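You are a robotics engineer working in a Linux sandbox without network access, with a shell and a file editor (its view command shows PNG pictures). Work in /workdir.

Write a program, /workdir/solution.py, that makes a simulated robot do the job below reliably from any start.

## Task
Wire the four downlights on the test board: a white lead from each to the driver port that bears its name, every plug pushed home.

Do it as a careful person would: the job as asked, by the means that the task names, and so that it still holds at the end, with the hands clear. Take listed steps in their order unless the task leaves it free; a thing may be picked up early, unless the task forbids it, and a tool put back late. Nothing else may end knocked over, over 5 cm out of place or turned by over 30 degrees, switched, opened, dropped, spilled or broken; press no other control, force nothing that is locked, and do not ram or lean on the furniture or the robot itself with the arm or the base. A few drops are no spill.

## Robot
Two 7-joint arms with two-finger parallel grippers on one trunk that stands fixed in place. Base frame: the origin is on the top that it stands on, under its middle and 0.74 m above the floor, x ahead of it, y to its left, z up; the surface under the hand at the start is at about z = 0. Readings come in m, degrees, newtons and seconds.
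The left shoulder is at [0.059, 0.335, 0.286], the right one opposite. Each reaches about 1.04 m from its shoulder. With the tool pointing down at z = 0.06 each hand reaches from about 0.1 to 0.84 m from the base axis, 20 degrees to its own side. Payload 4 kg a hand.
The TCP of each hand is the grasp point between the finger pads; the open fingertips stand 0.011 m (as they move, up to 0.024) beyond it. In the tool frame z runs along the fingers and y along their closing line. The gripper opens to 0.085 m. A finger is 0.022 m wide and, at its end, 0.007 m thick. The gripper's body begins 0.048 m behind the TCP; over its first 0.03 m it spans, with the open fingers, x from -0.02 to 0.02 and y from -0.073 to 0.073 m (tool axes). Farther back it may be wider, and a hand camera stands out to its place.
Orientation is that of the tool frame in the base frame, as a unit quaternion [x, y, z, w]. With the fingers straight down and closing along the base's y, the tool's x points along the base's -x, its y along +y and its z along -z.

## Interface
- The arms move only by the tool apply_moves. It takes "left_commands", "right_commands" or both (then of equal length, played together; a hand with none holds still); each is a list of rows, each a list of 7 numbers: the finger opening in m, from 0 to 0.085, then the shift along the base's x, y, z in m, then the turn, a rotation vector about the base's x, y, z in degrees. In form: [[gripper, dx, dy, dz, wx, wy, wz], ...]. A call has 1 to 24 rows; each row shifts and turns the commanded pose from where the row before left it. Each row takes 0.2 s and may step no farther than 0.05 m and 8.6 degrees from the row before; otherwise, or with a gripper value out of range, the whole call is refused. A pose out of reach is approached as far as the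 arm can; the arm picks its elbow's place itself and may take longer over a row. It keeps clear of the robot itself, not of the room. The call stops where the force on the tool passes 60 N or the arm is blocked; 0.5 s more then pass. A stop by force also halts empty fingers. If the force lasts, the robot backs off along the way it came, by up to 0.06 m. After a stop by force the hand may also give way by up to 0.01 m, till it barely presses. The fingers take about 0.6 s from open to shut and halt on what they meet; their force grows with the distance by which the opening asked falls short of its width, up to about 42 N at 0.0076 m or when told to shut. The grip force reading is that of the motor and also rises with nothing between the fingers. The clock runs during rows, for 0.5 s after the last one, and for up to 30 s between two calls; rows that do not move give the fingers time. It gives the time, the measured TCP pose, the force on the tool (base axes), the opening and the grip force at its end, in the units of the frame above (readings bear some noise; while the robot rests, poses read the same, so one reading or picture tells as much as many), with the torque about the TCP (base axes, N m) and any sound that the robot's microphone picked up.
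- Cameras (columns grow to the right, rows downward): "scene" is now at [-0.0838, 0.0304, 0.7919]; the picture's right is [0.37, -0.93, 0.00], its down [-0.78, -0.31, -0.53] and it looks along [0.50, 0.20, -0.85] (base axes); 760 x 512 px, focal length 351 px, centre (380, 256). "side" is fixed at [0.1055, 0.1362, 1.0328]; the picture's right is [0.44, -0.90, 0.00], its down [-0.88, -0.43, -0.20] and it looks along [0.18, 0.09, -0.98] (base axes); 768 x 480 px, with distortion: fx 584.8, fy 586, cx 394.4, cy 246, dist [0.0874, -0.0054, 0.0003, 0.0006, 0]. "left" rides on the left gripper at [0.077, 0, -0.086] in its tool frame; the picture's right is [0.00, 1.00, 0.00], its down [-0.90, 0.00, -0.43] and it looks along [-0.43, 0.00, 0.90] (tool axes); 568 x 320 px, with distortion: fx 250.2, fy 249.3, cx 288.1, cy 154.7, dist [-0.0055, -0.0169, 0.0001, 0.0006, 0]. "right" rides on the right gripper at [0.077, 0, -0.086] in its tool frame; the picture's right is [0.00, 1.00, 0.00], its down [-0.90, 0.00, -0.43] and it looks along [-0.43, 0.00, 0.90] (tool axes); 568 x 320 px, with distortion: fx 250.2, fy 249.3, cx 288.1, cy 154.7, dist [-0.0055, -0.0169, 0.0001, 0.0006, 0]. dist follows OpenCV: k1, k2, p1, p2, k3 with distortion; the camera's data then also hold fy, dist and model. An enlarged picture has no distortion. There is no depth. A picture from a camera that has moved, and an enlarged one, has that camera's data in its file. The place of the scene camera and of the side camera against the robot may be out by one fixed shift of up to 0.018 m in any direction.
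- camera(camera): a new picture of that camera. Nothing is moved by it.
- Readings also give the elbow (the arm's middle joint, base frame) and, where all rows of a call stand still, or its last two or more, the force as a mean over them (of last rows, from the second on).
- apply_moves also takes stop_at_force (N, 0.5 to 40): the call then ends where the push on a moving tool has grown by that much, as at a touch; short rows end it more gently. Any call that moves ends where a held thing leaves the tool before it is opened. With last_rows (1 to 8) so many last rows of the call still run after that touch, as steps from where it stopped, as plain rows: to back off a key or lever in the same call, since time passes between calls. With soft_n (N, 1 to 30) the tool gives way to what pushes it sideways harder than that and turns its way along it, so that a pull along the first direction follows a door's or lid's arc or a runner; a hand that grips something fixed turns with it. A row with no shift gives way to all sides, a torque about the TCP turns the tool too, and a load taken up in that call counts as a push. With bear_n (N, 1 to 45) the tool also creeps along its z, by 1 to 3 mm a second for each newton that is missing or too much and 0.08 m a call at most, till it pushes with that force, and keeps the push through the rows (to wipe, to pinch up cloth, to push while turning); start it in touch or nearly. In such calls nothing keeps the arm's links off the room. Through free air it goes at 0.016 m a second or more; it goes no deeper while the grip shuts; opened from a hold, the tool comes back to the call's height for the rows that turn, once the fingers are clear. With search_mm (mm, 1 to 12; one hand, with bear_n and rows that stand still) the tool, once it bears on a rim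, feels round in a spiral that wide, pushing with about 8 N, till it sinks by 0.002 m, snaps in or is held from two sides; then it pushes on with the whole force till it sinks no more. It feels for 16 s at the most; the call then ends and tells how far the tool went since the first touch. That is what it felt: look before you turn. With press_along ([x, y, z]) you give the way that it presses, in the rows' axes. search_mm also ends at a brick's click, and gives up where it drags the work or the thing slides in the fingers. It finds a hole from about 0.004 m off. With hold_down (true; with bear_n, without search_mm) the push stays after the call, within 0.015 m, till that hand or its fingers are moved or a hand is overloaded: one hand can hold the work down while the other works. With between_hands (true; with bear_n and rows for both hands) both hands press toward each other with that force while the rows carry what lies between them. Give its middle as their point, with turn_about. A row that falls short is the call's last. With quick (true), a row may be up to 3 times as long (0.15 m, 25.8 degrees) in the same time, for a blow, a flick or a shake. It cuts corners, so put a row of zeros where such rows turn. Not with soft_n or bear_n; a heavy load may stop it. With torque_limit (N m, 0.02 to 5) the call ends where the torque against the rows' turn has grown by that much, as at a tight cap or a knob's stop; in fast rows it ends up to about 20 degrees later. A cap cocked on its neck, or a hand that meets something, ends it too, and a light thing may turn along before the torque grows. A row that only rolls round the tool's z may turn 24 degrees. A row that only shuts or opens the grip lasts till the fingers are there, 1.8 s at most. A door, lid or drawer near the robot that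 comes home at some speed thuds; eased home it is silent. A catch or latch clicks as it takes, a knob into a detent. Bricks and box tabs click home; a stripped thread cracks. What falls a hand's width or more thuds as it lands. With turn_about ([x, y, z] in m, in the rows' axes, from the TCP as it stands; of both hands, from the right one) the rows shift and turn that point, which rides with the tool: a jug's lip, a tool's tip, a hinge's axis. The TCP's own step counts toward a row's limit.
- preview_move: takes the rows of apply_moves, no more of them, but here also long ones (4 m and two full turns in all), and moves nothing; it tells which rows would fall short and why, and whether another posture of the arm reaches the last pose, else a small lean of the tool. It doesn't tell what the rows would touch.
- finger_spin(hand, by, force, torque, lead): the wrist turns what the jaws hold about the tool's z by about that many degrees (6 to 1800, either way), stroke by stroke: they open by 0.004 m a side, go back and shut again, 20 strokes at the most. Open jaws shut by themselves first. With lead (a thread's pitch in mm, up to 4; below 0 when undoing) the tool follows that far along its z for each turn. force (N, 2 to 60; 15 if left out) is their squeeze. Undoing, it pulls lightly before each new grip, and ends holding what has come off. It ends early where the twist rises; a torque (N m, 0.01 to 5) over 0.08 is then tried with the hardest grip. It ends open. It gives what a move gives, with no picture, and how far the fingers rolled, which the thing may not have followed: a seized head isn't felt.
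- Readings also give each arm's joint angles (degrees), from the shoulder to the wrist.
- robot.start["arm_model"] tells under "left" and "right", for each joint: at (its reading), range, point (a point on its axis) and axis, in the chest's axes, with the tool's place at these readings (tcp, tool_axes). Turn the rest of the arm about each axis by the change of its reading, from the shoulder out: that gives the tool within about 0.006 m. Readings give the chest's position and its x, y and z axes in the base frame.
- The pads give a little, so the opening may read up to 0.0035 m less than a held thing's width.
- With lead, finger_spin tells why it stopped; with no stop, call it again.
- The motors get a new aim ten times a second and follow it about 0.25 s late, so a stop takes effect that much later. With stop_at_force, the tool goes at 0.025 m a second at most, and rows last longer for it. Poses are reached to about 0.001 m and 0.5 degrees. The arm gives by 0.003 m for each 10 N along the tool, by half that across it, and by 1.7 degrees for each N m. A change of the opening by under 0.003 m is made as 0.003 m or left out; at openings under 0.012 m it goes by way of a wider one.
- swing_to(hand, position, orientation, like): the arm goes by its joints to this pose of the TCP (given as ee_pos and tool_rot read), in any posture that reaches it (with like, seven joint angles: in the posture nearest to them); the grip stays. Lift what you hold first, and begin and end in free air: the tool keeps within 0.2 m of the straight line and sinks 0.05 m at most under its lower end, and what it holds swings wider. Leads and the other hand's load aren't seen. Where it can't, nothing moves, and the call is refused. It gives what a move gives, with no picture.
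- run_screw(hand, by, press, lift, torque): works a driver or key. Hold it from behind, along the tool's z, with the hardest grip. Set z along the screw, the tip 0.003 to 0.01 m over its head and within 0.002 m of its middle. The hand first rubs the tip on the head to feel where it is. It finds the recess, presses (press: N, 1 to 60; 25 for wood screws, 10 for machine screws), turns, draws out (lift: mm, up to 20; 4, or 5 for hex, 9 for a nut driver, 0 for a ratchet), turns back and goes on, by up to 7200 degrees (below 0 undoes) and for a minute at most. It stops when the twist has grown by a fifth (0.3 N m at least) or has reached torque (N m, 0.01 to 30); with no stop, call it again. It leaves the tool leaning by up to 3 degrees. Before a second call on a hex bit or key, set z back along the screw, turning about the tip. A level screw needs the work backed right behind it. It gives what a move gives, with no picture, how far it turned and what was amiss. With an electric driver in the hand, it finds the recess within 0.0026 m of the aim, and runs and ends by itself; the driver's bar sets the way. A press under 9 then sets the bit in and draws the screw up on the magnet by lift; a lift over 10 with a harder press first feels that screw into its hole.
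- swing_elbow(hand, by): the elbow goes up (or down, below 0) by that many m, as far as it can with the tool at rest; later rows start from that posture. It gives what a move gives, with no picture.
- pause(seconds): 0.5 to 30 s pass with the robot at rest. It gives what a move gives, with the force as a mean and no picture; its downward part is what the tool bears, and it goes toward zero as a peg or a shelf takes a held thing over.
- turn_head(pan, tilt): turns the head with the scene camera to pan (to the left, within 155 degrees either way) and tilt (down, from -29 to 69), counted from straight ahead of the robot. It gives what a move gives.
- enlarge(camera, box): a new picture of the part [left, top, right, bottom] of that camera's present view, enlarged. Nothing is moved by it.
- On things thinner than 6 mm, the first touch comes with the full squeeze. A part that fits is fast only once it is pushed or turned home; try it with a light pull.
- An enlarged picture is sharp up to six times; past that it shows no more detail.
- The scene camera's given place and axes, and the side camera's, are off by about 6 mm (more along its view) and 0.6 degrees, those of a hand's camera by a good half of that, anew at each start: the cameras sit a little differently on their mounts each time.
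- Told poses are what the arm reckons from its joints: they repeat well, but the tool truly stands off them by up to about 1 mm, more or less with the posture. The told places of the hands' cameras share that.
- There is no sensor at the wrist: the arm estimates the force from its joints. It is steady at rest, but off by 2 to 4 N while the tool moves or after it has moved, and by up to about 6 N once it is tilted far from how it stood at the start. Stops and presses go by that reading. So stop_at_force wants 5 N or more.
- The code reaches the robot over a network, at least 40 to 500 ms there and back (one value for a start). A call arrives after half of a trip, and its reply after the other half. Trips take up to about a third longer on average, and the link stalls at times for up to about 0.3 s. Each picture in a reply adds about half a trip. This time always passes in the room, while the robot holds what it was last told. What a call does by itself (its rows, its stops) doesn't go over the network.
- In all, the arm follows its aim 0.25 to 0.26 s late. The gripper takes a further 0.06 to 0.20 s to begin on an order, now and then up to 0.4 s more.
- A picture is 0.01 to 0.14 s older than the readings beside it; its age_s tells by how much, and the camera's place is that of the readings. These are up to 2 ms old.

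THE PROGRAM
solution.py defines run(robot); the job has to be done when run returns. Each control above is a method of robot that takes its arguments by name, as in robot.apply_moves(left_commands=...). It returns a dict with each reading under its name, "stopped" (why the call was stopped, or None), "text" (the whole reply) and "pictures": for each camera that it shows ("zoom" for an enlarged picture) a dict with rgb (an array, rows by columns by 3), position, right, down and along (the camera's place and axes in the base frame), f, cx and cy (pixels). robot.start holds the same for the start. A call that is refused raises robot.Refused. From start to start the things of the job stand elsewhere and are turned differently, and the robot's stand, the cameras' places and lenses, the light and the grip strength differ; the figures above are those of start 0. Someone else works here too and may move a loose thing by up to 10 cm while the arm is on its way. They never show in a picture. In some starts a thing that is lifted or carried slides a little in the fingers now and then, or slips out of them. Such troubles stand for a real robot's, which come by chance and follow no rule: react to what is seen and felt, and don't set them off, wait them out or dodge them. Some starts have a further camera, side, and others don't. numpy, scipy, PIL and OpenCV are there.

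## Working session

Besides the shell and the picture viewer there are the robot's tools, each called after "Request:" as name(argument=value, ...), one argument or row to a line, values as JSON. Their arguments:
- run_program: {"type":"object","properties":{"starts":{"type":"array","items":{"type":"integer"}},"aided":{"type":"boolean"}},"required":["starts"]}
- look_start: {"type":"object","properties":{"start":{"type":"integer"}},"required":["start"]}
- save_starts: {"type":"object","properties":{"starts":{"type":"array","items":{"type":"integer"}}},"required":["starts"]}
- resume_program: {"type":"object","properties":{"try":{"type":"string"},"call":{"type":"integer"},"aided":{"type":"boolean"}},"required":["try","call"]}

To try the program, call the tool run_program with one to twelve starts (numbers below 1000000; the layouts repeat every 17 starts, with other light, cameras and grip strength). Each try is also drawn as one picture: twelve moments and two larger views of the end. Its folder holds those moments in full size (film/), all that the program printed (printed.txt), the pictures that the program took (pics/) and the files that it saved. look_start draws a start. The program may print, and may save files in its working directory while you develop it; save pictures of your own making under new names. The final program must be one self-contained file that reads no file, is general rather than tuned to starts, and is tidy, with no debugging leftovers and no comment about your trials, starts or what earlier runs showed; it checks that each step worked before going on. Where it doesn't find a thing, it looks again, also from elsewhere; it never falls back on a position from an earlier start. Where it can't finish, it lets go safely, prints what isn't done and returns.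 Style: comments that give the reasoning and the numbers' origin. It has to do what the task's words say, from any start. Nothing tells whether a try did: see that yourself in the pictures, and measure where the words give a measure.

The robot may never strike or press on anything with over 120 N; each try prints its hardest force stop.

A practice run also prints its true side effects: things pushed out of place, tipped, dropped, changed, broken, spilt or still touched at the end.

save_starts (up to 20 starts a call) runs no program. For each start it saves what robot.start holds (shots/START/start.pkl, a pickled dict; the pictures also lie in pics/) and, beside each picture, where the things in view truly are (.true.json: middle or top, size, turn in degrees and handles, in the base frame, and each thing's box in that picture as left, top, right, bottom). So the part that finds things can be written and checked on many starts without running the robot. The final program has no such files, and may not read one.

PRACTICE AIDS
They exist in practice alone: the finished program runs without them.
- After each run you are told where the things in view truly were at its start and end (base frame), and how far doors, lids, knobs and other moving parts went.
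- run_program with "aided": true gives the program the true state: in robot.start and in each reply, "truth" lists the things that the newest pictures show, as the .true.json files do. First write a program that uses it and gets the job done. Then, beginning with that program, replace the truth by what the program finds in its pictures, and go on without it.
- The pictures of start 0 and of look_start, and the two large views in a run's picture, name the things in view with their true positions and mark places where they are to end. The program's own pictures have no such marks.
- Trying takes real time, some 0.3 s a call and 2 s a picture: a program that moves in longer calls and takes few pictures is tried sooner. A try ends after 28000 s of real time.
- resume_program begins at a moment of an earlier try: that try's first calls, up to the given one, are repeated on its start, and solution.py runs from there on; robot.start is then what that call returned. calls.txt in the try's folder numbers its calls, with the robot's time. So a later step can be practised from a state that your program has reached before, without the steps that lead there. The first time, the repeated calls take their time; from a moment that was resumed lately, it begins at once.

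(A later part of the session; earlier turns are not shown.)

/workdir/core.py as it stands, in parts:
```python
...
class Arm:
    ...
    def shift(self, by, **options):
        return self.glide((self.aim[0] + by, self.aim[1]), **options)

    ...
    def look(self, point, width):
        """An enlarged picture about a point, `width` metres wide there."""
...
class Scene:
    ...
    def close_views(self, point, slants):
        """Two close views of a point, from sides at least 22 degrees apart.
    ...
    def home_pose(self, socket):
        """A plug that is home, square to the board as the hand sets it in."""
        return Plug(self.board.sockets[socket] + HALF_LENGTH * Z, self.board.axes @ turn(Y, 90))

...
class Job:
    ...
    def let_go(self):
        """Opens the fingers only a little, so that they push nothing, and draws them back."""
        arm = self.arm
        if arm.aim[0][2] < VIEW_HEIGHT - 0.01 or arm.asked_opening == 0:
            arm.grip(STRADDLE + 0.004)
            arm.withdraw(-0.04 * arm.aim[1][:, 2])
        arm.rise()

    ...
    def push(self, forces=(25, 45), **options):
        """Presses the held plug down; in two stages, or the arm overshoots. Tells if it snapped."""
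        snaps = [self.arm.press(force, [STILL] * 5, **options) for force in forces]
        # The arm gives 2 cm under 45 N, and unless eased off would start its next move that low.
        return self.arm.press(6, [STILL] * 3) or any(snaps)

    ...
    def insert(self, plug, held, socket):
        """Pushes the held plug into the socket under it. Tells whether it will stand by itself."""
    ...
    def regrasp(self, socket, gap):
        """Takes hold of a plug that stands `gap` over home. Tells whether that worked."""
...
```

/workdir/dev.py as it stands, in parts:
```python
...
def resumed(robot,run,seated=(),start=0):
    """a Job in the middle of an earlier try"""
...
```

```bash
cd /workdir; grep " board " runs/040_start7[3-6]/log.txt | cut -c1-170; cat > solution.py <<'E'
import sys,os
sys.path.insert(0,'/workdir')
import dev,core,numpy as np
from core import *
def body(robot):
    job=dev.resumed(robot,'040_start73',range(8),90); arm,scene=job.arm,job.scene
    def tell(label):
        arm.look(scene.home_pose(2).at,0.6)
        print(label,[(np.round(c,4).tolist(),t) for c,t in robot.truth if abs(c[1]-0.43)<0.02 or abs(c[1]-0.191)<0.02 or abs(c[1]-0.55)<0.02])
    scene.close_views(scene.home_pose(2).at,((-28,0.1),)); tell('at the end of the try')
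    print('regrasp',job.regrasp(2,0.0005)); tell('held')
    print('F',arm.reading['left_contact_force'])
    for i in range(3):
        arm.shift(0.001*Z,pace=0.001); r=robot.pause(seconds=1); tell(f'pull {i+1} mm F {r["left_contact_force"]}')
    arm.shift(-0.003*Z,pace=0.001)
    print('snap on push:',job.push()); tell('pushed')
    job.let_go(); scene.close_views(scene.home_pose(2).at,((-28,0.1),)); tell('let go')
def run(robot): dev.run(robot,body)
E
```

```text
runs/040_start73/log.txt:  board [0.2123 0.2599 0.0002] -0.023888932872197594 {0: 6, 1: 7, 2: 4, 3: 5, 6: 0, 7: 1, 4: 2, 5: 3} [ 0.0019  0.0011  0.0015 -0.0012 -0.0034  0
runs/040_start74/log.txt:  board [0.2129 0.2596 0.0001] 0.09334949515408741 {0: 6, 1: 7, 2: 4, 3: 5, 6: 0, 7: 1, 4: 2, 5: 3} [ 0.0007 -0.0025 -0.0072 -0.0002 -0.0005  0.0
runs/040_start75/log.txt:  board [ 0.2131  0.2595 -0.0003] -0.012876244859629463 {0: 6, 1: 7, 2: 4, 3: 5, 6: 0, 7: 1, 4: 2, 5: 3} [ 0.0024 -0.0042 -0.001  -0.0031  0.0033
runs/040_start76/log.txt:  board [ 0.2139  0.2606 -0.0001] 0.03646541288348021 {0: 6, 1: 7, 2: 4, 3: 5, 6: 0, 7: 1, 4: 2, 5: 3} [ 0.0002 -0.0021 -0.0048  0.0012  0.0049 -
```

Request:
resume_program(
  try="042_start90",
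  call=647,
  aided=true,
)

```text
start 90: the program ran to its end; ended at 1276 s after 32 calls; force stops 0; side effects: none; picture: runs/043_start90/film.png
truly, at the start (base frame, m): light lead middle [0.417, 0.301, 0.003]; lead plug middle [0.409, 0.045, 0.007], turned 39.0 degrees; lead plug middle [0.425, 0.557, 0.007], turned 75.0 degrees; light lead middle [0.34, 0.166, 0.003]; lead plug middle [0.368, -0.087, 0.007], turned -47.0 degrees; lead plug middle [0.302, 0.419, 0.007], turned 113.0 degrees; light lead middle [0.362, 0.256, 0.003]; lead plug middle [0.346, 0.0, 0.007], turned 85.0 degrees; lead plug middle [0.364, 0.512, 0.007], turned -171.0 degrees; light lead middle [0.321, 0.347, 0.003]; lead plug middle [0.303, 0.091, 0.007], turned -81.0 degrees; lead plug middle [0.338, 0.602, 0.007], turned -102.0 degrees
truly, at the end (base frame, m): light lead middle [0.246, 0.384, 0.073]; lead plug middle [0.213, 0.237, 0.058], turned 179.0 degrees; lead plug middle [0.23, 0.55, 0.055], turned 0.0 degrees; light lead middle [0.251, 0.154, 0.054]; lead plug middle [0.23, -0.029, 0.055], turned 177.0 degrees; lead plug middle [0.213, 0.283, 0.058], turned 0.0 degrees; light lead middle [0.253, 0.225, 0.057]; lead plug middle [0.23, 0.09, 0.055], turned 177.0 degrees; lead plug middle [0.213, 0.329, 0.058], turned 0.0 degrees; light lead middle [0.267, 0.275, 0.046]; lead plug middle [0.213, 0.191, 0.059], turned 175.0 degrees; lead plug middle [0.229, 0.43, 0.055], turned 0.0 degrees; drain trap middle [0.305, -0.405, 0.029], turned 0.0 degrees
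at the end of the try [([0.23, 0.55, 0.055], 1), ([0.213, 0.191, 0.059], 1), ([0.23, 0.429, 0.056], 2)]
regrasp True
held [([0.23, 0.55, 0.055], 1), ([0.213, 0.191, 0.059], 0), ([0.229, 0.43, 0.055], 3)]
F [0.4, 1.1, 0.7]
pull 1 mm F [1.7, 0.8, -4.2] [([0.23, 0.55, 0.055], 1), ([0.213, 0.191, 0.059], 0), ([0.229, 0.43, 0.055], 3)]
pull 2 mm F [2.7, 0.7, -8.5] [([0.23, 0.55, 0.055], 1), ([0.213, 0.191, 0.059], 0), ([0.229, 0.43, 0.055], 3)]
pull 3 mm F [2.9, 0.5, -11.6] [([0.23, 0.55, 0.055], 1), ([0.213, 0.191, 0.059], 0), ([0.229, 0.43, 0.056], 3)]
snap on push: False
pushed [([0.23, 0.55, 0.055], 1), ([0.213, 0.191, 0.059], 0), ([0.229, 0.43, 0.055], 2)]
let go [([0.23, 0.55, 0.055], 1), ([0.213, 0.191, 0.059], 0), ([0.229, 0.43, 0.055], 2)]
```

```bash
cd /workdir; cp tmp/solution_042.py solution.py; cmp solution.py core.py && cmp solution.py runs/042_start85/solution.py && echo same; cat src/a_head.py src/b_hand.py src/c_view.py
```

```text
same
"""Wire four downlights to the driver ports that bear their names.

The board stands before the left arm, so that arm does the work and the right one is parked.
  1. The hand camera finds the eight sockets, is calibrated on them, and matches the labels.
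  2. It finds the eight plugs. The leads' length mostly tells which two belong together; where it
     doesn't, one is pulled a few centimetres, and the plug that follows is its other end.
  3. A plug lies flat and a socket faces up. So the plug is taken with the hand leaning 45 degrees
     one way, and pushed in with it leaning 45 degrees the other way. A plug that lies where the
     hand can't lean so is first laid in a clear spot; one that can't be grasped at all is dragged
     into the open, by a fingertip or by its lead.
  4. Wired cords stand in arches. One that has fallen back against the arm is tipped forward, so
     that the robot ends clear of the work.
Each step is checked in a picture, and done again in another way if it failed.

Lengths are in metres and angles in degrees. Sizes of the board and the plugs were measured in
enlarged pictures; those of the hand come from the robot's data and from pictures of it.
"""
import itertools

import cv2
import numpy as np
from scipy.ndimage import map_coordinates
from scipy.optimize import least_squares, linear_sum_assignment
from scipy.spatial import cKDTree
from scipy.spatial.transform import Rotation

X, Y, Z = np.eye(3)
FAR_OFF = 9 * X  # added to a cloud of points so that there is always a nearest one


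class Failed(Exception):
    """A step didn't work; the text says which."""


def unit(v):
    return np.asarray(v, float) / np.linalg.norm(v)


def turn(axis, degrees):
    """Matrix of a turn about a unit axis."""
    k = np.array([[0, -axis[2], axis[1]], [axis[2], 0, -axis[0]], [-axis[1], axis[0], 0]])
    t = np.radians(degrees)
    return np.eye(3) + np.sin(t) * k + (1 - np.cos(t)) * k @ k


def turn_between(first, second):
    """Rotation vector (degrees, base axes) from one orientation to another."""
    return Rotation.from_matrix(second @ first.T).as_rotvec(degrees=True)


def bearing(v):
    """Direction of a vector seen from above: 0 is ahead, 90 is to the left."""
    return np.degrees(np.arctan2(v[1], v[0]))


def wrap(degrees):
    return (degrees + 180) % 360 - 180


def corners(low, high):
    return np.array(list(itertools.product(*zip(low, high))))


def tool_axes(yaw, pitch):
    """Hand with its camera toward `yaw`; a positive pitch leans the fingers to that side too."""
    return turn(Z, yaw) @ turn(Y, -pitch) @ np.diag([1.0, -1.0, -1.0])


# ---------------------------------------------------------------------------------- the hand

WIDE_OPEN = 0.085
# The hand camera in the tool frame: its place, and its right, down and along axes as columns.
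CAMERA_AT = np.array([0.077, 0.0, -0.086])
CAMERA_AXES = np.array([[0, 1, 0], [-0.9026, 0, -0.4306], [-0.4306, 0, 0.9026]]).T


def view_pose(point, yaw, pitch, up, distance):
    """Tool pose that shows a point at that distance, `up` (a tangent) over the picture's middle."""
    axes = tool_axes(yaw, pitch)
    return point - axes @ (CAMERA_AT + distance * CAMERA_AXES @ unit([0, -up, 1])), axes


def fingertip(opening):
    """How far the tips stand beyond the TCP: they swing on links, from 0.024 shut to 0.011 open."""
    return 0.024 - 0.013 * (max(opening - 0.013, 0) / 0.072) ** 2


def finger_boxes(opening):
    """Both fingers as (low, high) corners in the tool frame: pad, its backing, two links."""
    w, tip = opening / 2, fingertip(opening)
    one = [((-0.011, w, tip - 0.038), (0.011, w + 0.007, tip)),
           ((-0.008, w, tip - 0.045), (0.008, w + 0.014, tip - 0.004)),
           ((-0.014, w, tip - 0.060), (0.014, w + 0.028, tip - 0.040)),
           ((-0.020, w, tip - 0.075), (0.020, min(w + 0.045, 0.075), tip - 0.055))]
    other = [((lo[0], -hi[1], lo[2]), (hi[0], -lo[1], hi[2])) for lo, hi in one]
    return np.array(one + other)


BODY_BOXES = np.array([((-0.020, -0.073, -0.085), (0.020, 0.073, -0.048)),   # knuckles
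                       ((-0.038, -0.040, -0.140), (0.038, 0.040, -0.075)),   # palm
                       ((-0.060, -0.020, -0.125), (-0.035, 0.020, -0.085)),  # box on its back
                       ((0.060, -0.020, -0.120), (0.105, 0.020, -0.080)),    # camera
                       ((-0.046, -0.046, -0.300), (0.075, 0.046, -0.140))])  # wrist


def box_distance(points, boxes):
    """Distance of each point from the nearest of the boxes; negative inside one."""
    middle, half = boxes.mean(1), (boxes[:, 1] - boxes[:, 0]) / 2
    d = np.abs(points[:, None] - middle) - half
    return (np.linalg.norm(np.maximum(d, 0), axis=2) + np.minimum(d.max(2), 0)).min(1)


# ---------------------------------------------------------------------------------- pictures

class View:
    """An enlarged (so undistorted) picture of the hand camera, with the pose it was taken from."""

    def __init__(self, picture, opening, mount_error):
        self.rgb = np.asarray(picture["rgb"], np.float32)
        self.size = np.array(self.rgb.shape[1::-1])
        self.f, self.centre = picture["f"], np.array([picture["cx"], picture["cy"]])
        self.told_at = np.array(picture["position"])
        self.told_axes = np.array([picture[k] for k in ("right", "down", "along")]).T
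        self.tool_axes = self.told_axes @ CAMERA_AXES.T
        self.tool_at = self.told_at - self.tool_axes @ CAMERA_AT
        self.opening = opening
        self.correct(mount_error)

    def correct(self, mount_error):
        """Applies the camera's shift and turn on its mount (camera axes; metres, radians)."""
        self.at = self.told_at + self.told_axes @ mount_error[:3]
        self.axes = self.told_axes @ Rotation.from_rotvec(mount_error[3:]).as_matrix()

    def project(self, points):
        v = (points - self.at) @ self.axes
        return self.centre + self.f * v[..., :2] / np.maximum(v[..., 2:], 1e-3)

    def ray(self, pixel):
        return unit(self.axes @ np.append((pixel - self.centre) / self.f, 1))

    def scale(self, point):
        """Pixels per metre at that point."""
        return self.f / max((point - self.at) @ self.axes[:, 2], 1e-3)

    def clear(self, margin):
        """Mask of the pixels that the fingers, grown by `margin`, don't cover."""
        mask = np.ones(self.rgb.shape[:2], np.uint8)
        for low, high in finger_boxes(self.opening):
            box = self.tool_at + corners(low - margin, high + margin) @ self.tool_axes.T
            cv2.fillConvexPoly(mask, cv2.convexHull(self.project(box).astype(np.int32)), 0)
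        return mask

    def sample(self, points, margin=0.004):
        """Colours at a grid of points, and which of the points are in sight."""
        uv = self.project(points).astype(np.float32)
        seen = cv2.remap(self.clear(margin), uv, None, cv2.INTER_NEAREST)
        rgb = cv2.remap(self.rgb, uv, None, cv2.INTER_LINEAR, borderMode=cv2.BORDER_REPLICATE)
        return rgb, seen > 0

    def shows(self, point, border):
        """Whether the point and all within `border` of it lie in the picture."""
        uv, r = self.project(point), border * self.scale(point)
        return bool((uv > r).all() and (uv < self.size - r).all())


def grid(middle, size, step, axes=np.eye(3)):
    """Points of a rectangle in the plane of the first two axes; rows run along the first."""
    u, v = (np.arange(-s / 2, s / 2 + step / 2, step) for s in size)
    return middle + u[:, None, None] * axes[:, 0] + v[None, :, None] * axes[:, 1]


def at_cell(points, row, column):
    """The point of a grid at a fractional row and column."""
    return (points[0, 0] + row * (points[1, 0] - points[0, 0])
            + column * (points[0, 1] - points[0, 0]))


def disc(pixels):
    size = int(pixels) // 2 * 2 + 1
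    return cv2.getStructuringElement(cv2.MORPH_ELLIPSE, (size, size))


def blobs(mask):
    """Yields each patch of a mask: its pixels, its middle, and its long and short half axes."""
    count, labels, stats, _ = cv2.connectedComponentsWithStats(mask.astype(np.uint8))
    for k in range(1, count):
        left, top, width, height, area = stats[k]
        if area >= 20:
            pixels = np.argwhere(labels[top:top + height, left:left + width] == k) + (top, left)
            spread = np.linalg.eigvalsh(np.cov(pixels.T))[::-1]
            yield pixels, pixels.mean(0), 2 * np.sqrt(spread + 1e-6)
```

```bash
cd /workdir; cat src/d_board.py
```

```text
# ---------------------------------------------------------------------------------- the board

# Board frame: on the table under the middle of the driver's row of ports, y along the board,
# x toward the edge with the labels. Four lights' sockets, then the driver's four ports.
SOCKETS = np.array([(0.017, y, 0.0405) for y in (-0.29, -0.17, 0.17, 0.29)]
                   + [(0.0, y, 0.0443) for y in (-0.069, -0.023, 0.023, 0.069)])
LIGHTS, PORTS = range(4), range(4, 8)
# What stands on the table there, as boxes: the plank, the driver, the junction boxes, the lamps.
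BOARD_BOXES = np.array(
    [((-0.095, -0.345, 0), (0.052, 0.345, 0.012)), ((-0.040, -0.094, 0), (0.043, 0.094, 0.044))]
    + [((-0.001, y - 0.030, 0), (0.052, y + 0.030, 0.040)) for y in SOCKETS[:4, 1]]
    + [((-0.092, y - 0.043, 0), (-0.006, y + 0.043, 0.036)) for y in SOCKETS[:4, 1]])


def find_holes(view):
    """Round dark spots of a socket's size (7 mm) at the sockets' height.

    A socket mirrors the hand when seen from straight above, so the views for this are slanted.
    """
    step = 0.0004
    ahead = view.ray(view.size / 2)
    middle = view.at + ahead * (SOCKETS[:, 2].mean() - view.at[2]) / ahead[2]
    points = grid(middle, (0.4, 0.5), step)
    rgb, seen = view.sample(points)
    grey = cv2.GaussianBlur(rgb.mean(2), (0, 0), 1)
    around = cv2.medianBlur(grey.astype(np.uint8), 41)
    holes = []
    for pixels, cell, (long, short) in blobs((grey < 0.62 * around) & seen):
        solid = len(pixels) > 0.93 * np.pi * long * short
        if solid and short > 0.83 * long and 0.0052 < (long + short) * step < 0.009:
            holes.append(at_cell(points, *cell))
    return holes


class Board:
    def __init__(self, x, y, z, yaw):
        self.at, self.yaw, self.axes = np.array([x, y, z]), yaw, turn(Z, yaw)
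        self.sockets = self.place(SOCKETS)

    def place(self, points):
        return self.at + np.asarray(points) @ self.axes.T

    def local(self, points):
        return (points - self.at) @ self.axes

    def height(self, point, border=0.0):
        """Height of whatever of the board, or else the table, lies under that point."""
        p = self.local(point)[:2]
        under = ((p > BOARD_BOXES[:, 0, :2] - border) & (p < BOARD_BOXES[:, 1, :2] + border)).all(1)
        return BOARD_BOXES[under, 1, 2].max(initial=0.0)

    def surface(self):
        """Points 4 mm apart on the tops of the board's parts."""
        tops = [grid(np.append((low + high)[:2] / 2, high[2]), (high - low)[:2], 0.004)
                for low, high in BOARD_BOXES]
        return self.place(np.vstack([top.reshape(-1, 3) for top in tops]))


def match_board(holes):
    """The board pose that puts most sockets on seen holes, or None if fewer than six fit.

    Each pair of holes is tried as each pair of sockets that lie as far apart.
    """
    holes = np.array(holes).reshape(-1, 3)[:, :2]
    best, best_misfit = None, np.inf
    pairs = [(i, j) for i, j in itertools.permutations(range(8), 2)
             if abs(SOCKETS[i, 1] - SOCKETS[j, 1]) > 0.1]
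    for (a, b), (i, j) in itertools.product(itertools.combinations(holes, 2), pairs):
        span = SOCKETS[j, :2] - SOCKETS[i, :2]
        if abs(np.linalg.norm(b - a) - np.linalg.norm(span)) < 0.006:
            yaw = wrap(bearing(b - a) - bearing(span))
            board = Board(*(a - (turn(Z, yaw) @ SOCKETS[i])[:2]), 0.0, yaw)
            off = np.linalg.norm(board.sockets[:, None, :2] - holes, axis=2).min(1)
            misfit = np.minimum(off, 0.008).sum()
            if (off < 0.008).sum() >= 6 and misfit < best_misfit:
                best, best_misfit = board, misfit
    return best


def calibrate(views, rough):
    """Fits the board's pose and the camera's error on its mount to the holes in all views."""
    sightings = []
    for view in views:
        for hole in find_holes(view):
            off = np.linalg.norm(rough.sockets[:, :2] - hole[:2], axis=1)
            if off.min() < 0.014:
                sightings.append((view, off.argmin(), view.project(hole)))

    def misfit(x):
        sockets = Board(*x[6:]).sockets
        for view in views:
            view.correct(x[:6])
        errors = [(view.project(sockets[k]) - uv) / view.scale(sockets[k]) / 0.0003
                  for view, k, uv in sightings]
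        # Expected sizes: 4 mm and 0.35 degrees on the mount, and the table at z = 0.
        return np.concatenate(errors + [x[:3] / 0.004, x[3:6] / 0.006, [x[8] / 0.0004]])

    fit = least_squares(misfit, np.r_[np.zeros(6), rough.at, rough.yaw], loss="soft_l1",
                        x_scale=[0.001] * 9 + [0.1])
    if len(sightings) < 14 or np.median(np.abs(misfit(fit.x))) > 2:
        raise Failed("the sockets don't agree between the pictures")
    return Board(*fit.x[6:]), fit.x[:6]


def lettering(views, board, socket):
    """The name beside a socket, seen square-on at 0.25 mm a pixel, as bright letters on dark."""
    offset, size = (0.0245, (0.0155, 0.045)) if socket in LIGHTS else (0.030, (0.018, 0.041))
    middle = board.sockets[socket] + offset * board.axes[:, 0]
    points = grid(middle, size, 0.00025, board.axes)
    patches = []
    for view in views:
        rgb, seen = view.sample(points)
        if seen.all():
            # Lights have white on blue, which differ most in red; ports have black on white.
            ink = np.log(rgb[..., 0] + 10) * (1 if socket in LIGHTS else -1)
            patches.append((view.scale(middle) ** 2, (ink - ink.mean()) / ink.std()))
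    if not patches:
        raise Failed("a label is not in sight")
    return (sum(w * patch for w, patch in patches) / sum(w for w, _ in patches)).astype(np.float32)


def likeness(light, port):
    """Best correlation of two letterings; a long name is set smaller to fit a port's label."""
    rows, columns = (np.flatnonzero((light > 0.5).mean(axis) > 0.08) for axis in (1, 0))
    if len(rows) < 10 or len(columns) < 10:
        return 0.0
    word = light[rows[0]:rows[-1] + 1, columns[0]:columns[-1] + 1]
    field = np.pad(port, 30, constant_values=np.percentile(port, 30))
    return max(cv2.matchTemplate(field, cv2.resize(word, None, fx=s, fy=s),
                                 cv2.TM_CCOEFF_NORMED).max() for s in np.arange(0.8, 1.25, 0.015))


def match_names(views, board):
    """For each light, the port with the same lettering."""
    words = [lettering(views, board, socket) for socket in range(8)]
    score = {(a, b): likeness(words[a], words[b]) for a in LIGHTS for b in PORTS}
    ranked = sorted((sum(score[pair] for pair in zip(LIGHTS, order)), order)
                    for order in itertools.permutations(PORTS))
    if ranked[-1][0] - ranked[-2][0] < 0.15:
        raise Failed("the labels can't be told apart")
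    return dict(zip(LIGHTS, ranked[-1][1]))
```

```bash
cd /workdir; cat src/e_plug.py; sed -n '1,/^class Arm/p' src/f_arm.py; sed -n '59,$p' src/g_plan.py
```

```text
# ---------------------------------------------------------------------------------- the plugs

# Plug frame: the middle of the square body, x toward the pin.
HALF_WIDTH, HALF_LENGTH = 0.0065, 0.014
PIN_TIP, TAIL = 0.024, -0.024   # ends of the pin and of the strain relief
CHAMFER = 0.002
LEAD_LENGTH = 0.512             # between the two plugs' middles, laid straight


def rod(x0, r0, x1, r1):
    return np.array([(x, r * np.cos(t), r * np.sin(t))
                     for x, r in ((x0, r0), (x1, r1)) for t in np.arange(12) * np.pi / 6])


def chamfered_body():
    half = np.array([HALF_LENGTH, HALF_WIDTH, HALF_WIDTH])
    return np.vstack([corners(-h, h) for h in half - CHAMFER * (1 - np.eye(3))])


BODY, RELIEF = chamfered_body(), rod(-HALF_LENGTH, 0.004, TAIL, 0.003)
PIN, STUB = rod(HALF_LENGTH, 0.003, PIN_TIP, 0.003), rod(TAIL, 0.003, TAIL - 0.01, 0.003)


class Plug:
    def __init__(self, at, axes):
        self.at, self.axes = np.asarray(at, float), axes
        self.lead = None               # number of its lead, once that is known
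        self.cords = np.zeros((0, 3))  # points on the other cords about it
        self.trouble = 0               # how often work on it has come to nothing

    @classmethod
    def lying(cls, at, heading):
        return cls(at, turn(Z, heading))

    @property
    def pin(self):
        return self.axes[:, 0]

    def place(self, points):
        return self.at + points @ self.axes.T

    def moved(self, change):
        """Shifted and turned in its own axes (metres, radians)."""
        turned = Rotation.from_rotvec(change[3:]).as_matrix()
        return Plug(self.place(change[:3]), self.axes @ turned)

    def update(self, seen):
        self.at, self.axes, self.cords = seen.at, seen.axes, seen.cords

    def cloud(self):
        """Points on its surface, to keep the hand off it."""
        sides = (-HALF_WIDTH, HALF_WIDTH)
        edges = itertools.product(np.linspace(-HALF_LENGTH, HALF_LENGTH, 5), sides, sides)
        return self.place(np.array([*edges, (PIN_TIP, 0, 0), (TAIL, 0, 0)]))


def apart(plug, other):
    return np.linalg.norm(plug.at - other.at)


def outline(view, plug):
    """Points (plug frame) on the outline of the black parts, and its outward normals there.

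    The pin mirrors its surroundings and the cord is white, so neither gives an edge to rely on.
    """
    pixels = [view.project(plug.place(part)).astype(np.float32)
              for part in (BODY, RELIEF, PIN, STUB)]
    hulls = [cv2.convexHull(p) for p in pixels]
    spacing = 0.001 * view.scale(plug.at)
    points, normals = [], []
    for k, part in enumerate((BODY, RELIEF)):
        ring = cv2.convexHull(pixels[k], returnPoints=False)[:, 0]
        for i, j in zip(ring, np.roll(ring, -1)):
            a, b = pixels[k][i], pixels[k][j]
            count = int(np.linalg.norm(b - a) / spacing + 0.3)
            for t in (np.arange(count) + 0.5) / max(count, 1):
                uv = tuple(map(float, a + t * (b - a)))
                if all(cv2.pointPolygonTest(hull, uv, True) < -0.5 * spacing
                       for other, hull in enumerate(hulls) if other != k):
                    normal = unit([b[1] - a[1], a[0] - b[0]])
                    points.append(part[i] + t * (part[j] - part[i]))
                    normals.append(normal * np.sign(normal @ (a - pixels[k].mean(0))))
    return np.array(points).reshape(-1, 3), np.array(normals).reshape(-1, 2)


def edges_near(view, plug, reach, free):
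    """Looks across the outline, within `reach`, for the step from black to the background.

    Gives the outline points in sight, their normals, the steps' pixels, and which steps are clear.
    """
    points, normals = outline(view, plug)
    uv, scale = view.project(plug.place(points)), view.scale(plug.at)
    sight = map_coordinates(free, uv.T[::-1], order=0) > 0
    points, normals, uv = points[sight], normals[sight], uv[sight]
    step = max(0.5, 0.00012 * scale)
    across = np.arange(-int(reach * scale / step) - 4, int(reach * scale / step) + 5) * step
    line = uv[:, None] + across[:, None] * normals[:, None]
    red = map_coordinates(view.rgb[..., 0], line.transpose(2, 0, 1)[::-1], order=1, mode="nearest")
    inside = (red[:, :-6] + red[:, 1:-5] + red[:, 2:-4]) / 3
    outside = (red[:, 6:] + red[:, 5:-1] + red[:, 4:-2]) / 3
    # Roots weigh a step in shadow and one in full light about alike.
    rise = np.sqrt(outside) - np.sqrt(inside)
    across = across[3:-3]
    weighed = rise * (1 - 0.5 * (across / across[-1]) ** 2)
    rows, peak = np.arange(len(uv)), weighed[:, 1:-1].argmax(1) + 1
    before, top, after = (rise[rows, peak + k] for k in (-1, 0, 1))
    fine = np.clip((after - before) / np.maximum(2 * (2 * top - before - after), 1e-6), -1, 1)
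    found = uv + (across[peak] + fine * step)[:, None] * normals
    return points, normals, found, top > 0.06 * np.sqrt(outside[rows, peak] + 1)


def fit_plug(views, guess, doubt, margin=0.003):
    """Moves a guessed plug until its outline lies on the edges in all views.

    `doubt` is how far the guess may be out along and about its own axes (metres, radians).
    Gives the plug and the share of the outline in sight that has an edge on it.
    """
    change, share = np.zeros(6), 0.0
    masks = [view.clear(margin) for view in views]
    for reach in (0.005, 0.004, 0.003, 0.002, 0.0015, 0.001):
        plug = guess.moved(change)
        edges = [edges_near(view, plug, reach, free) for view, free in zip(views, masks)]
        clear = np.concatenate([edge[3] for edge in edges])
        if clear.sum() < 10:
            return plug, 0.0

        def gaps(x):
            moved = guess.moved(x)
            return np.concatenate([((view.project(moved.place(points)) - found) * normals).sum(1)
                                   / view.scale(plug.at)
                                   for view, (points, normals, found, _) in zip(views, edges)])

        for _ in range(3):
            gap = gaps(change)
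            slope = np.stack([(gaps(change + 1e-5 * e) - gap) / 1e-5 for e in np.eye(6)], 1)
            # Edges are good to about 0.5 mm; those far off the outline belong to something else.
            weight = clear / (1 + (gap / (0.3 * reach)) ** 2) / 0.0005 ** 2
            change = change - np.linalg.solve(slope.T * weight @ slope + np.diag(doubt ** -2.0),
                                              slope.T * weight @ gap + change / doubt ** 2)
        share = np.mean(clear & (np.abs(gaps(change)) < 0.0008))
    return guess.moved(change), share


def cord_map(rgb, step):
    """How much each pixel stands out as part of a thin white line. Wood is darkest in blue."""
    blue = cv2.GaussianBlur(np.log(rgb[..., 2] + 8), (0, 0), 0.0005 / step)
    return cv2.morphologyEx(blue, cv2.MORPH_TOPHAT, disc(0.008 / step))


def cord_behind(views, plug):
    """How clearly a cord leaves the plug's tail, over 4 to 14 mm behind it."""
    step, scores = 0.0005, []
    flat = turn(Z, bearing(plug.pin))
    for view in views:
        rgb, seen = view.sample(grid(plug.at + (TAIL - 0.009) * plug.pin, (0.03, 0.03), step, flat))
        if seen[20:41, 24:37].all():
            scores.append(np.percentile(cord_map(rgb, step)[20:41, 24:37].max(1), 30))
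    return np.mean(scores) if scores else 0.0


def black_at(view, points):
    """Which points of a 1 mm grid look black like a plug, in patches at least 9 mm wide."""
    rgb, seen = view.sample(points)
    red, _, blue = cv2.split(cv2.GaussianBlur(rgb, (0, 0), 0.8) + 4)
    # Wood stays brown in shadow and in knots, so brown counts as bright.
    tint = red / blue
    # Taking out what is thin and bright mends a plug with a cord across it; filling in what is
    # dark and under 44 mm wide gives the background.
    level = cv2.morphologyEx(red * tint, cv2.MORPH_OPEN, disc(6))
    around = cv2.morphologyEx(level, cv2.MORPH_CLOSE, disc(44))
    black = (level < 0.56 * around) & (tint > 0.75) & (tint < 1.75) & seen  # labels are bluer
    return cv2.morphologyEx(black.astype(np.uint8), cv2.MORPH_OPEN, disc(9))


def dark_spots(view):
    """Rays to black patches of the size of a plug's body (360 square mm) or of up to three."""
    ahead = view.ray(view.size / 2)
    points = grid(view.at + ahead * (HALF_WIDTH - view.at[2]) / ahead[2], (0.6, 0.7), 0.001)
    return [unit(at_cell(points, *cell) - view.at)
            for pixels, cell, _ in blobs(black_at(view, points)) if 180 < len(pixels) < 2000]


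def guess_plugs(views, board, seated):
    """Places of what may be loose plugs, those on the bare table first.

    A plug is where rays of two views meet, no lower than what lies under it and not far above.
    `seated` are the places of the plugs in sockets.
    """
    spots = [(view.at, ray) for view in views for ray in dark_spots(view)
             if all(np.linalg.norm(np.cross(at - view.at, ray)) > 0.012 for at in seated)]
    meetings = []
    for (a, ray_a), (b, ray_b) in itertools.combinations(spots, 2):
        if np.linalg.norm(a - b) > 0.03:
            (s, t), *_ = np.linalg.lstsq(np.stack([ray_a, -ray_b], 1), b - a, rcond=None)
            p, q = a + s * ray_a, b + t * ray_b
            if np.linalg.norm(p - q) < 0.005 and board.height(p, -0.005) - 0.002 < p[2] < 0.1:
                meetings.append((p + q) / 2)
    guesses = []
    for at in sorted(meetings, key=lambda meeting: abs(meeting[2] - HALF_WIDTH)):
        guess = np.median([other for other in meetings if np.linalg.norm(other - at) < 0.008], 0)
        if all(np.linalg.norm(guess - other) > 0.008 for other in guesses):
            guesses.append(guess)
    return guesses


def covered(view, points, plugs):
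    """Which points of a grid the bodies of those plugs hide."""
    mask = np.zeros(view.rgb.shape[:2], np.uint8)
    for plug in plugs:
        cv2.fillConvexPoly(mask, cv2.convexHull(view.project(plug.place(BODY)).astype(np.int32)), 1)
    return cv2.remap(mask, view.project(points).astype(np.float32), None, cv2.INTER_NEAREST) > 0


def likely_poses(view, near, others):
    """Up to three level poses near a point that lay a body on black which the `others` leave."""
    points = grid(near, (0.11, 0.11), 0.001)
    black = (black_at(view, points) & ~covered(view, points, others)).astype(np.float32)
    within = np.linalg.norm(points - near, axis=2) < 0.03
    patch, rated = grid(np.zeros(3), (0.04, 0.04), 0.001), []
    for heading in range(0, 180, 10):
        # Black round the body counts against it; that draws it to one side where two plugs touch.
        beyond = (np.abs(patch @ turn(Z, heading)) - [HALF_LENGTH, HALF_WIDTH, 1]).max(2)
        body, rim = beyond < 0, (beyond > 0) & (beyond < 0.005)
        score = cv2.filter2D(black, -1, body / body.sum() - 0.4 * rim / rim.sum()) * within
        cell = np.unravel_index(score.argmax(), score.shape)
        rated.append((score[cell], heading, points[cell]))
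    poses = []
    for score, heading, at in sorted(rated, reverse=True):
        pose = Plug.lying(at, heading)
        new = all(apart(pose, other) > 0.008 or abs(pose.pin @ other.pin) < 0.85 for other in poses)
        if score > 0.45 and new:
            poses.append(pose)
    return poses[:3]


def blackness(view, plug):
    """The share of the plug's body that looks black."""
    points = grid(plug.at, (0.08, 0.08), 0.001)
    return black_at(view, points)[covered(view, points, [plug])].mean()


def find_plug(views, near, others):
    """A plug near that point in close views that isn't one of the `others`, or None.

    It may be either way round and may lean on something, so the fit starts from several poses.
    """
    doubt = np.array([0.004, 0.004, 0.004, 0.15, 0.2, 0.25])
    poses = likely_poses(views[1], near, others)
    for pitches in ((0,), (30, -30), (60, -60)):
        fits = [fit_plug(views, Plug(pose.at, pose.axes @ turn(Y, pitch) @ turn(Z, flip)), doubt)
                for pose in poses for pitch in pitches for flip in (0, 180)]
        for plug, _ in sorted(fits, key=lambda fit: -fit[1] - 0.3 * cord_behind(views, fit[0]))[:1]:
            plug, share = fit_plug(views, plug, doubt)
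            if (share > 0.6 and all(apart(plug, other) > 0.011 for other in others)
                    and max(blackness(view, plug) for view in views) > 0.6):
                return plug
    return None


def follow(gone, found):
    """Pairs plugs that have left their places with those found in new ones, where it's clear."""
    if not gone or not found:
        return
    # Most plugs barely move, so one long way is likelier than several short ones: hence the root.
    cost = np.sqrt([[apart(a, b) + 0.02 * np.linalg.norm(a.pin - b.pin) for b in found]
                    for a in gone])
    best = linear_sum_assignment(cost)
    for i, j in zip(*best):
        without = cost.copy()
        without[i, j] = 9
        if without[linear_sum_assignment(without)].sum() > cost[best].sum() + 0.06:
            yield gone[i], found[j]


def pairings(plugs, may_pair):
    """Yields each way to split the plugs into allowed pairs, as a set of pairs."""
    if not plugs:
        yield set()
    for k, other in enumerate(plugs[1:], 1):
        if may_pair(plugs[0], other):
            for rest in pairings(plugs[1:k] + plugs[k + 1:], may_pair):
                yield rest | {(plugs[0], other)}


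def cord_pieces(views, starts, headings):
    """Straight pieces of cord in the air, 5 cm long, as starts and headings; the clearest first.

    Each start is tried with each of its headings. A piece has to show as a white line in all views.
    """
    maps = []
    for view in views:
        lines = np.clip(cord_map(view.rgb, 0.8 / view.scale(starts.mean(0))) / 0.2, 0.05, 1)
        maps.append((view, cv2.GaussianBlur(lines, (0, 0), 1.5), view.clear(0.003)))

    def whiteness(points):
        total = count = 0
        for view, lines, free in maps:
            cells = np.moveaxis(view.project(points), -1, 0)[::-1]
            seen = map_coordinates(free, cells, order=0)
            total = total + seen * np.log(map_coordinates(lines, cells, order=1, mode="nearest"))
            count = count + seen
        # What lies in the table's plane is the wood's grain.
        return np.exp(total / np.maximum(count, 1)) * (count >= 4) * (points[..., 2] > 0.01)

    likely = whiteness(starts) > 0.35
    starts, headings = starts[likely], headings[likely]
    along = np.linspace(0, 0.05, 11)[:, None] * headings[:, :, None]
    score = whiteness(starts[:, None, None] + along).mean(2)
    pieces = []
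    for _, i, j in sorted(zip(score[score > 0.72], *np.nonzero(score > 0.72)), reverse=True):
        if all(np.linalg.norm(starts[i] - start) > 0.02 for start, _ in pieces):
            pieces.append((starts[i], headings[i, j]))
    return pieces
# ---------------------------------------------------------------------------------- the arm

TRAVEL_HEIGHT = 0.25  # of the TCP, clear of the arches of wired cords
VIEW_HEIGHT = 0.21
PEDESTAL = 0.047      # radius of the column under the shoulder
STILL = np.zeros(6)   # a row that doesn't move


class Kinematics:
    """The left arm's joints, to tell beforehand which poses it takes with room to spare."""

    def __init__(self, start):
        model = start["arm_model"]["left"]
        chest, axes = np.array(start["chest position"]), np.array(start["chest axes"]).T
        self.rest, self.limits = np.array(model["at"]), np.array(model["range"])
        self.points = chest + np.array(model["point"]) @ axes.T
        self.directions = np.array([unit(axes @ a) for a in model["axis"]])
        self.tcp, self.tool = chest + axes @ model["tcp"], axes @ np.array(model["tool_axes"]).T
        self.shoulder = self.points[1]
        self.foot = self.shoulder * [1, 1, 0]
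        self.hand_length = np.linalg.norm(self.tcp - self.points[5])

    def forward(self, joints):
        rot, shift, points, directions = np.eye(3), np.zeros(3), [], []
        for point, direction, angle in zip(self.points, self.directions, joints - self.rest):
            points.append(rot @ point + shift)
            directions.append(rot @ direction)
            rot = rot @ turn(direction, angle)
            shift = points[-1] - rot @ point
        return rot @ self.tcp + shift, rot @ self.tool, np.array(points), np.array(directions)

    def within_span(self, at, axes):
        """The elbow's limits put the wrist 0.24 to 0.73 from the shoulder; stay inside that."""
        return 0.262 < np.linalg.norm(at - self.hand_length * axes[:, 2] - self.shoulder) < 0.70

    def solve(self, at, axes, seed=None):
        """Joint angles for a pose, elbow up and clear of the limits, or None."""
        if not self.within_span(at, axes):
            return None
        toward = bearing(at - self.hand_length * axes[:, 2] - self.shoulder)
        if seed is None:
            roll = np.clip(wrap(toward - bearing(axes[:, 0])), -150, 150)
            seed = [-toward, 30, 0, 115, 0, 35, roll]
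        joints, (low, high) = np.array(seed, float), self.limits.T
        for _ in range(60):
            p, rot, points, directions = self.forward(joints)
            error = np.r_[at - p, 0.3 * np.radians(turn_between(rot, axes))]
            jacobian = np.vstack([np.cross(directions, p - points).T, 0.3 * directions.T])
            inverse = jacobian.T @ np.linalg.inv(jacobian @ jacobian.T + 1e-4 * np.eye(6))
            # The seventh freedom is used to move joints off the last 25 degrees of their range.
            ease = np.maximum(low + 25 - joints, 0) - np.maximum(joints - high + 25, 0)
            ease[3] = 0
            change = np.degrees(inverse @ error) + 0.5 * (ease - inverse @ jacobian @ ease)
            if np.linalg.norm(error) < 5e-4 and np.abs(change).max() < 0.5:
                break
            joints = np.clip(joints + change * min(1, 15 / np.abs(change).max()), low + 3, high - 3)
        return joints if np.linalg.norm(error) < 0.002 and points[3, 2] > 0.3 else None

    def follows(self, poses):
        """Whether the arm gets from each of those poses to the next."""
        joints = None
        return all((joints := self.solve(*pose, joints)) is not None for pose in poses)


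class Arm:
def cords_in(view, middle, size):
    """Points along the tops of the cords that lie on the table there."""
    step = 0.0007
    points = grid(np.append(middle[:2], 0.0035), size, step)
    rgb, seen = view.sample(points)
    mask = (cord_map(rgb, step) > 0.3) & seen
    lines = [pixels for pixels, _, (long, _) in blobs(mask) if long * step > 0.008]
    pixels = np.vstack(lines + [np.zeros((0, 2), int)])[::3]
    return points[pixels[:, 0], pixels[:, 1]]


def without_own_cord(cords, plug):
    x, y, _ = ((cords - plug.at) @ turn(Z, bearing(plug.pin))).T
    return cords[np.abs(y) > np.where(x > TAIL, HALF_WIDTH + 0.001, 0.004 + 0.3 * (TAIL - x))]
```

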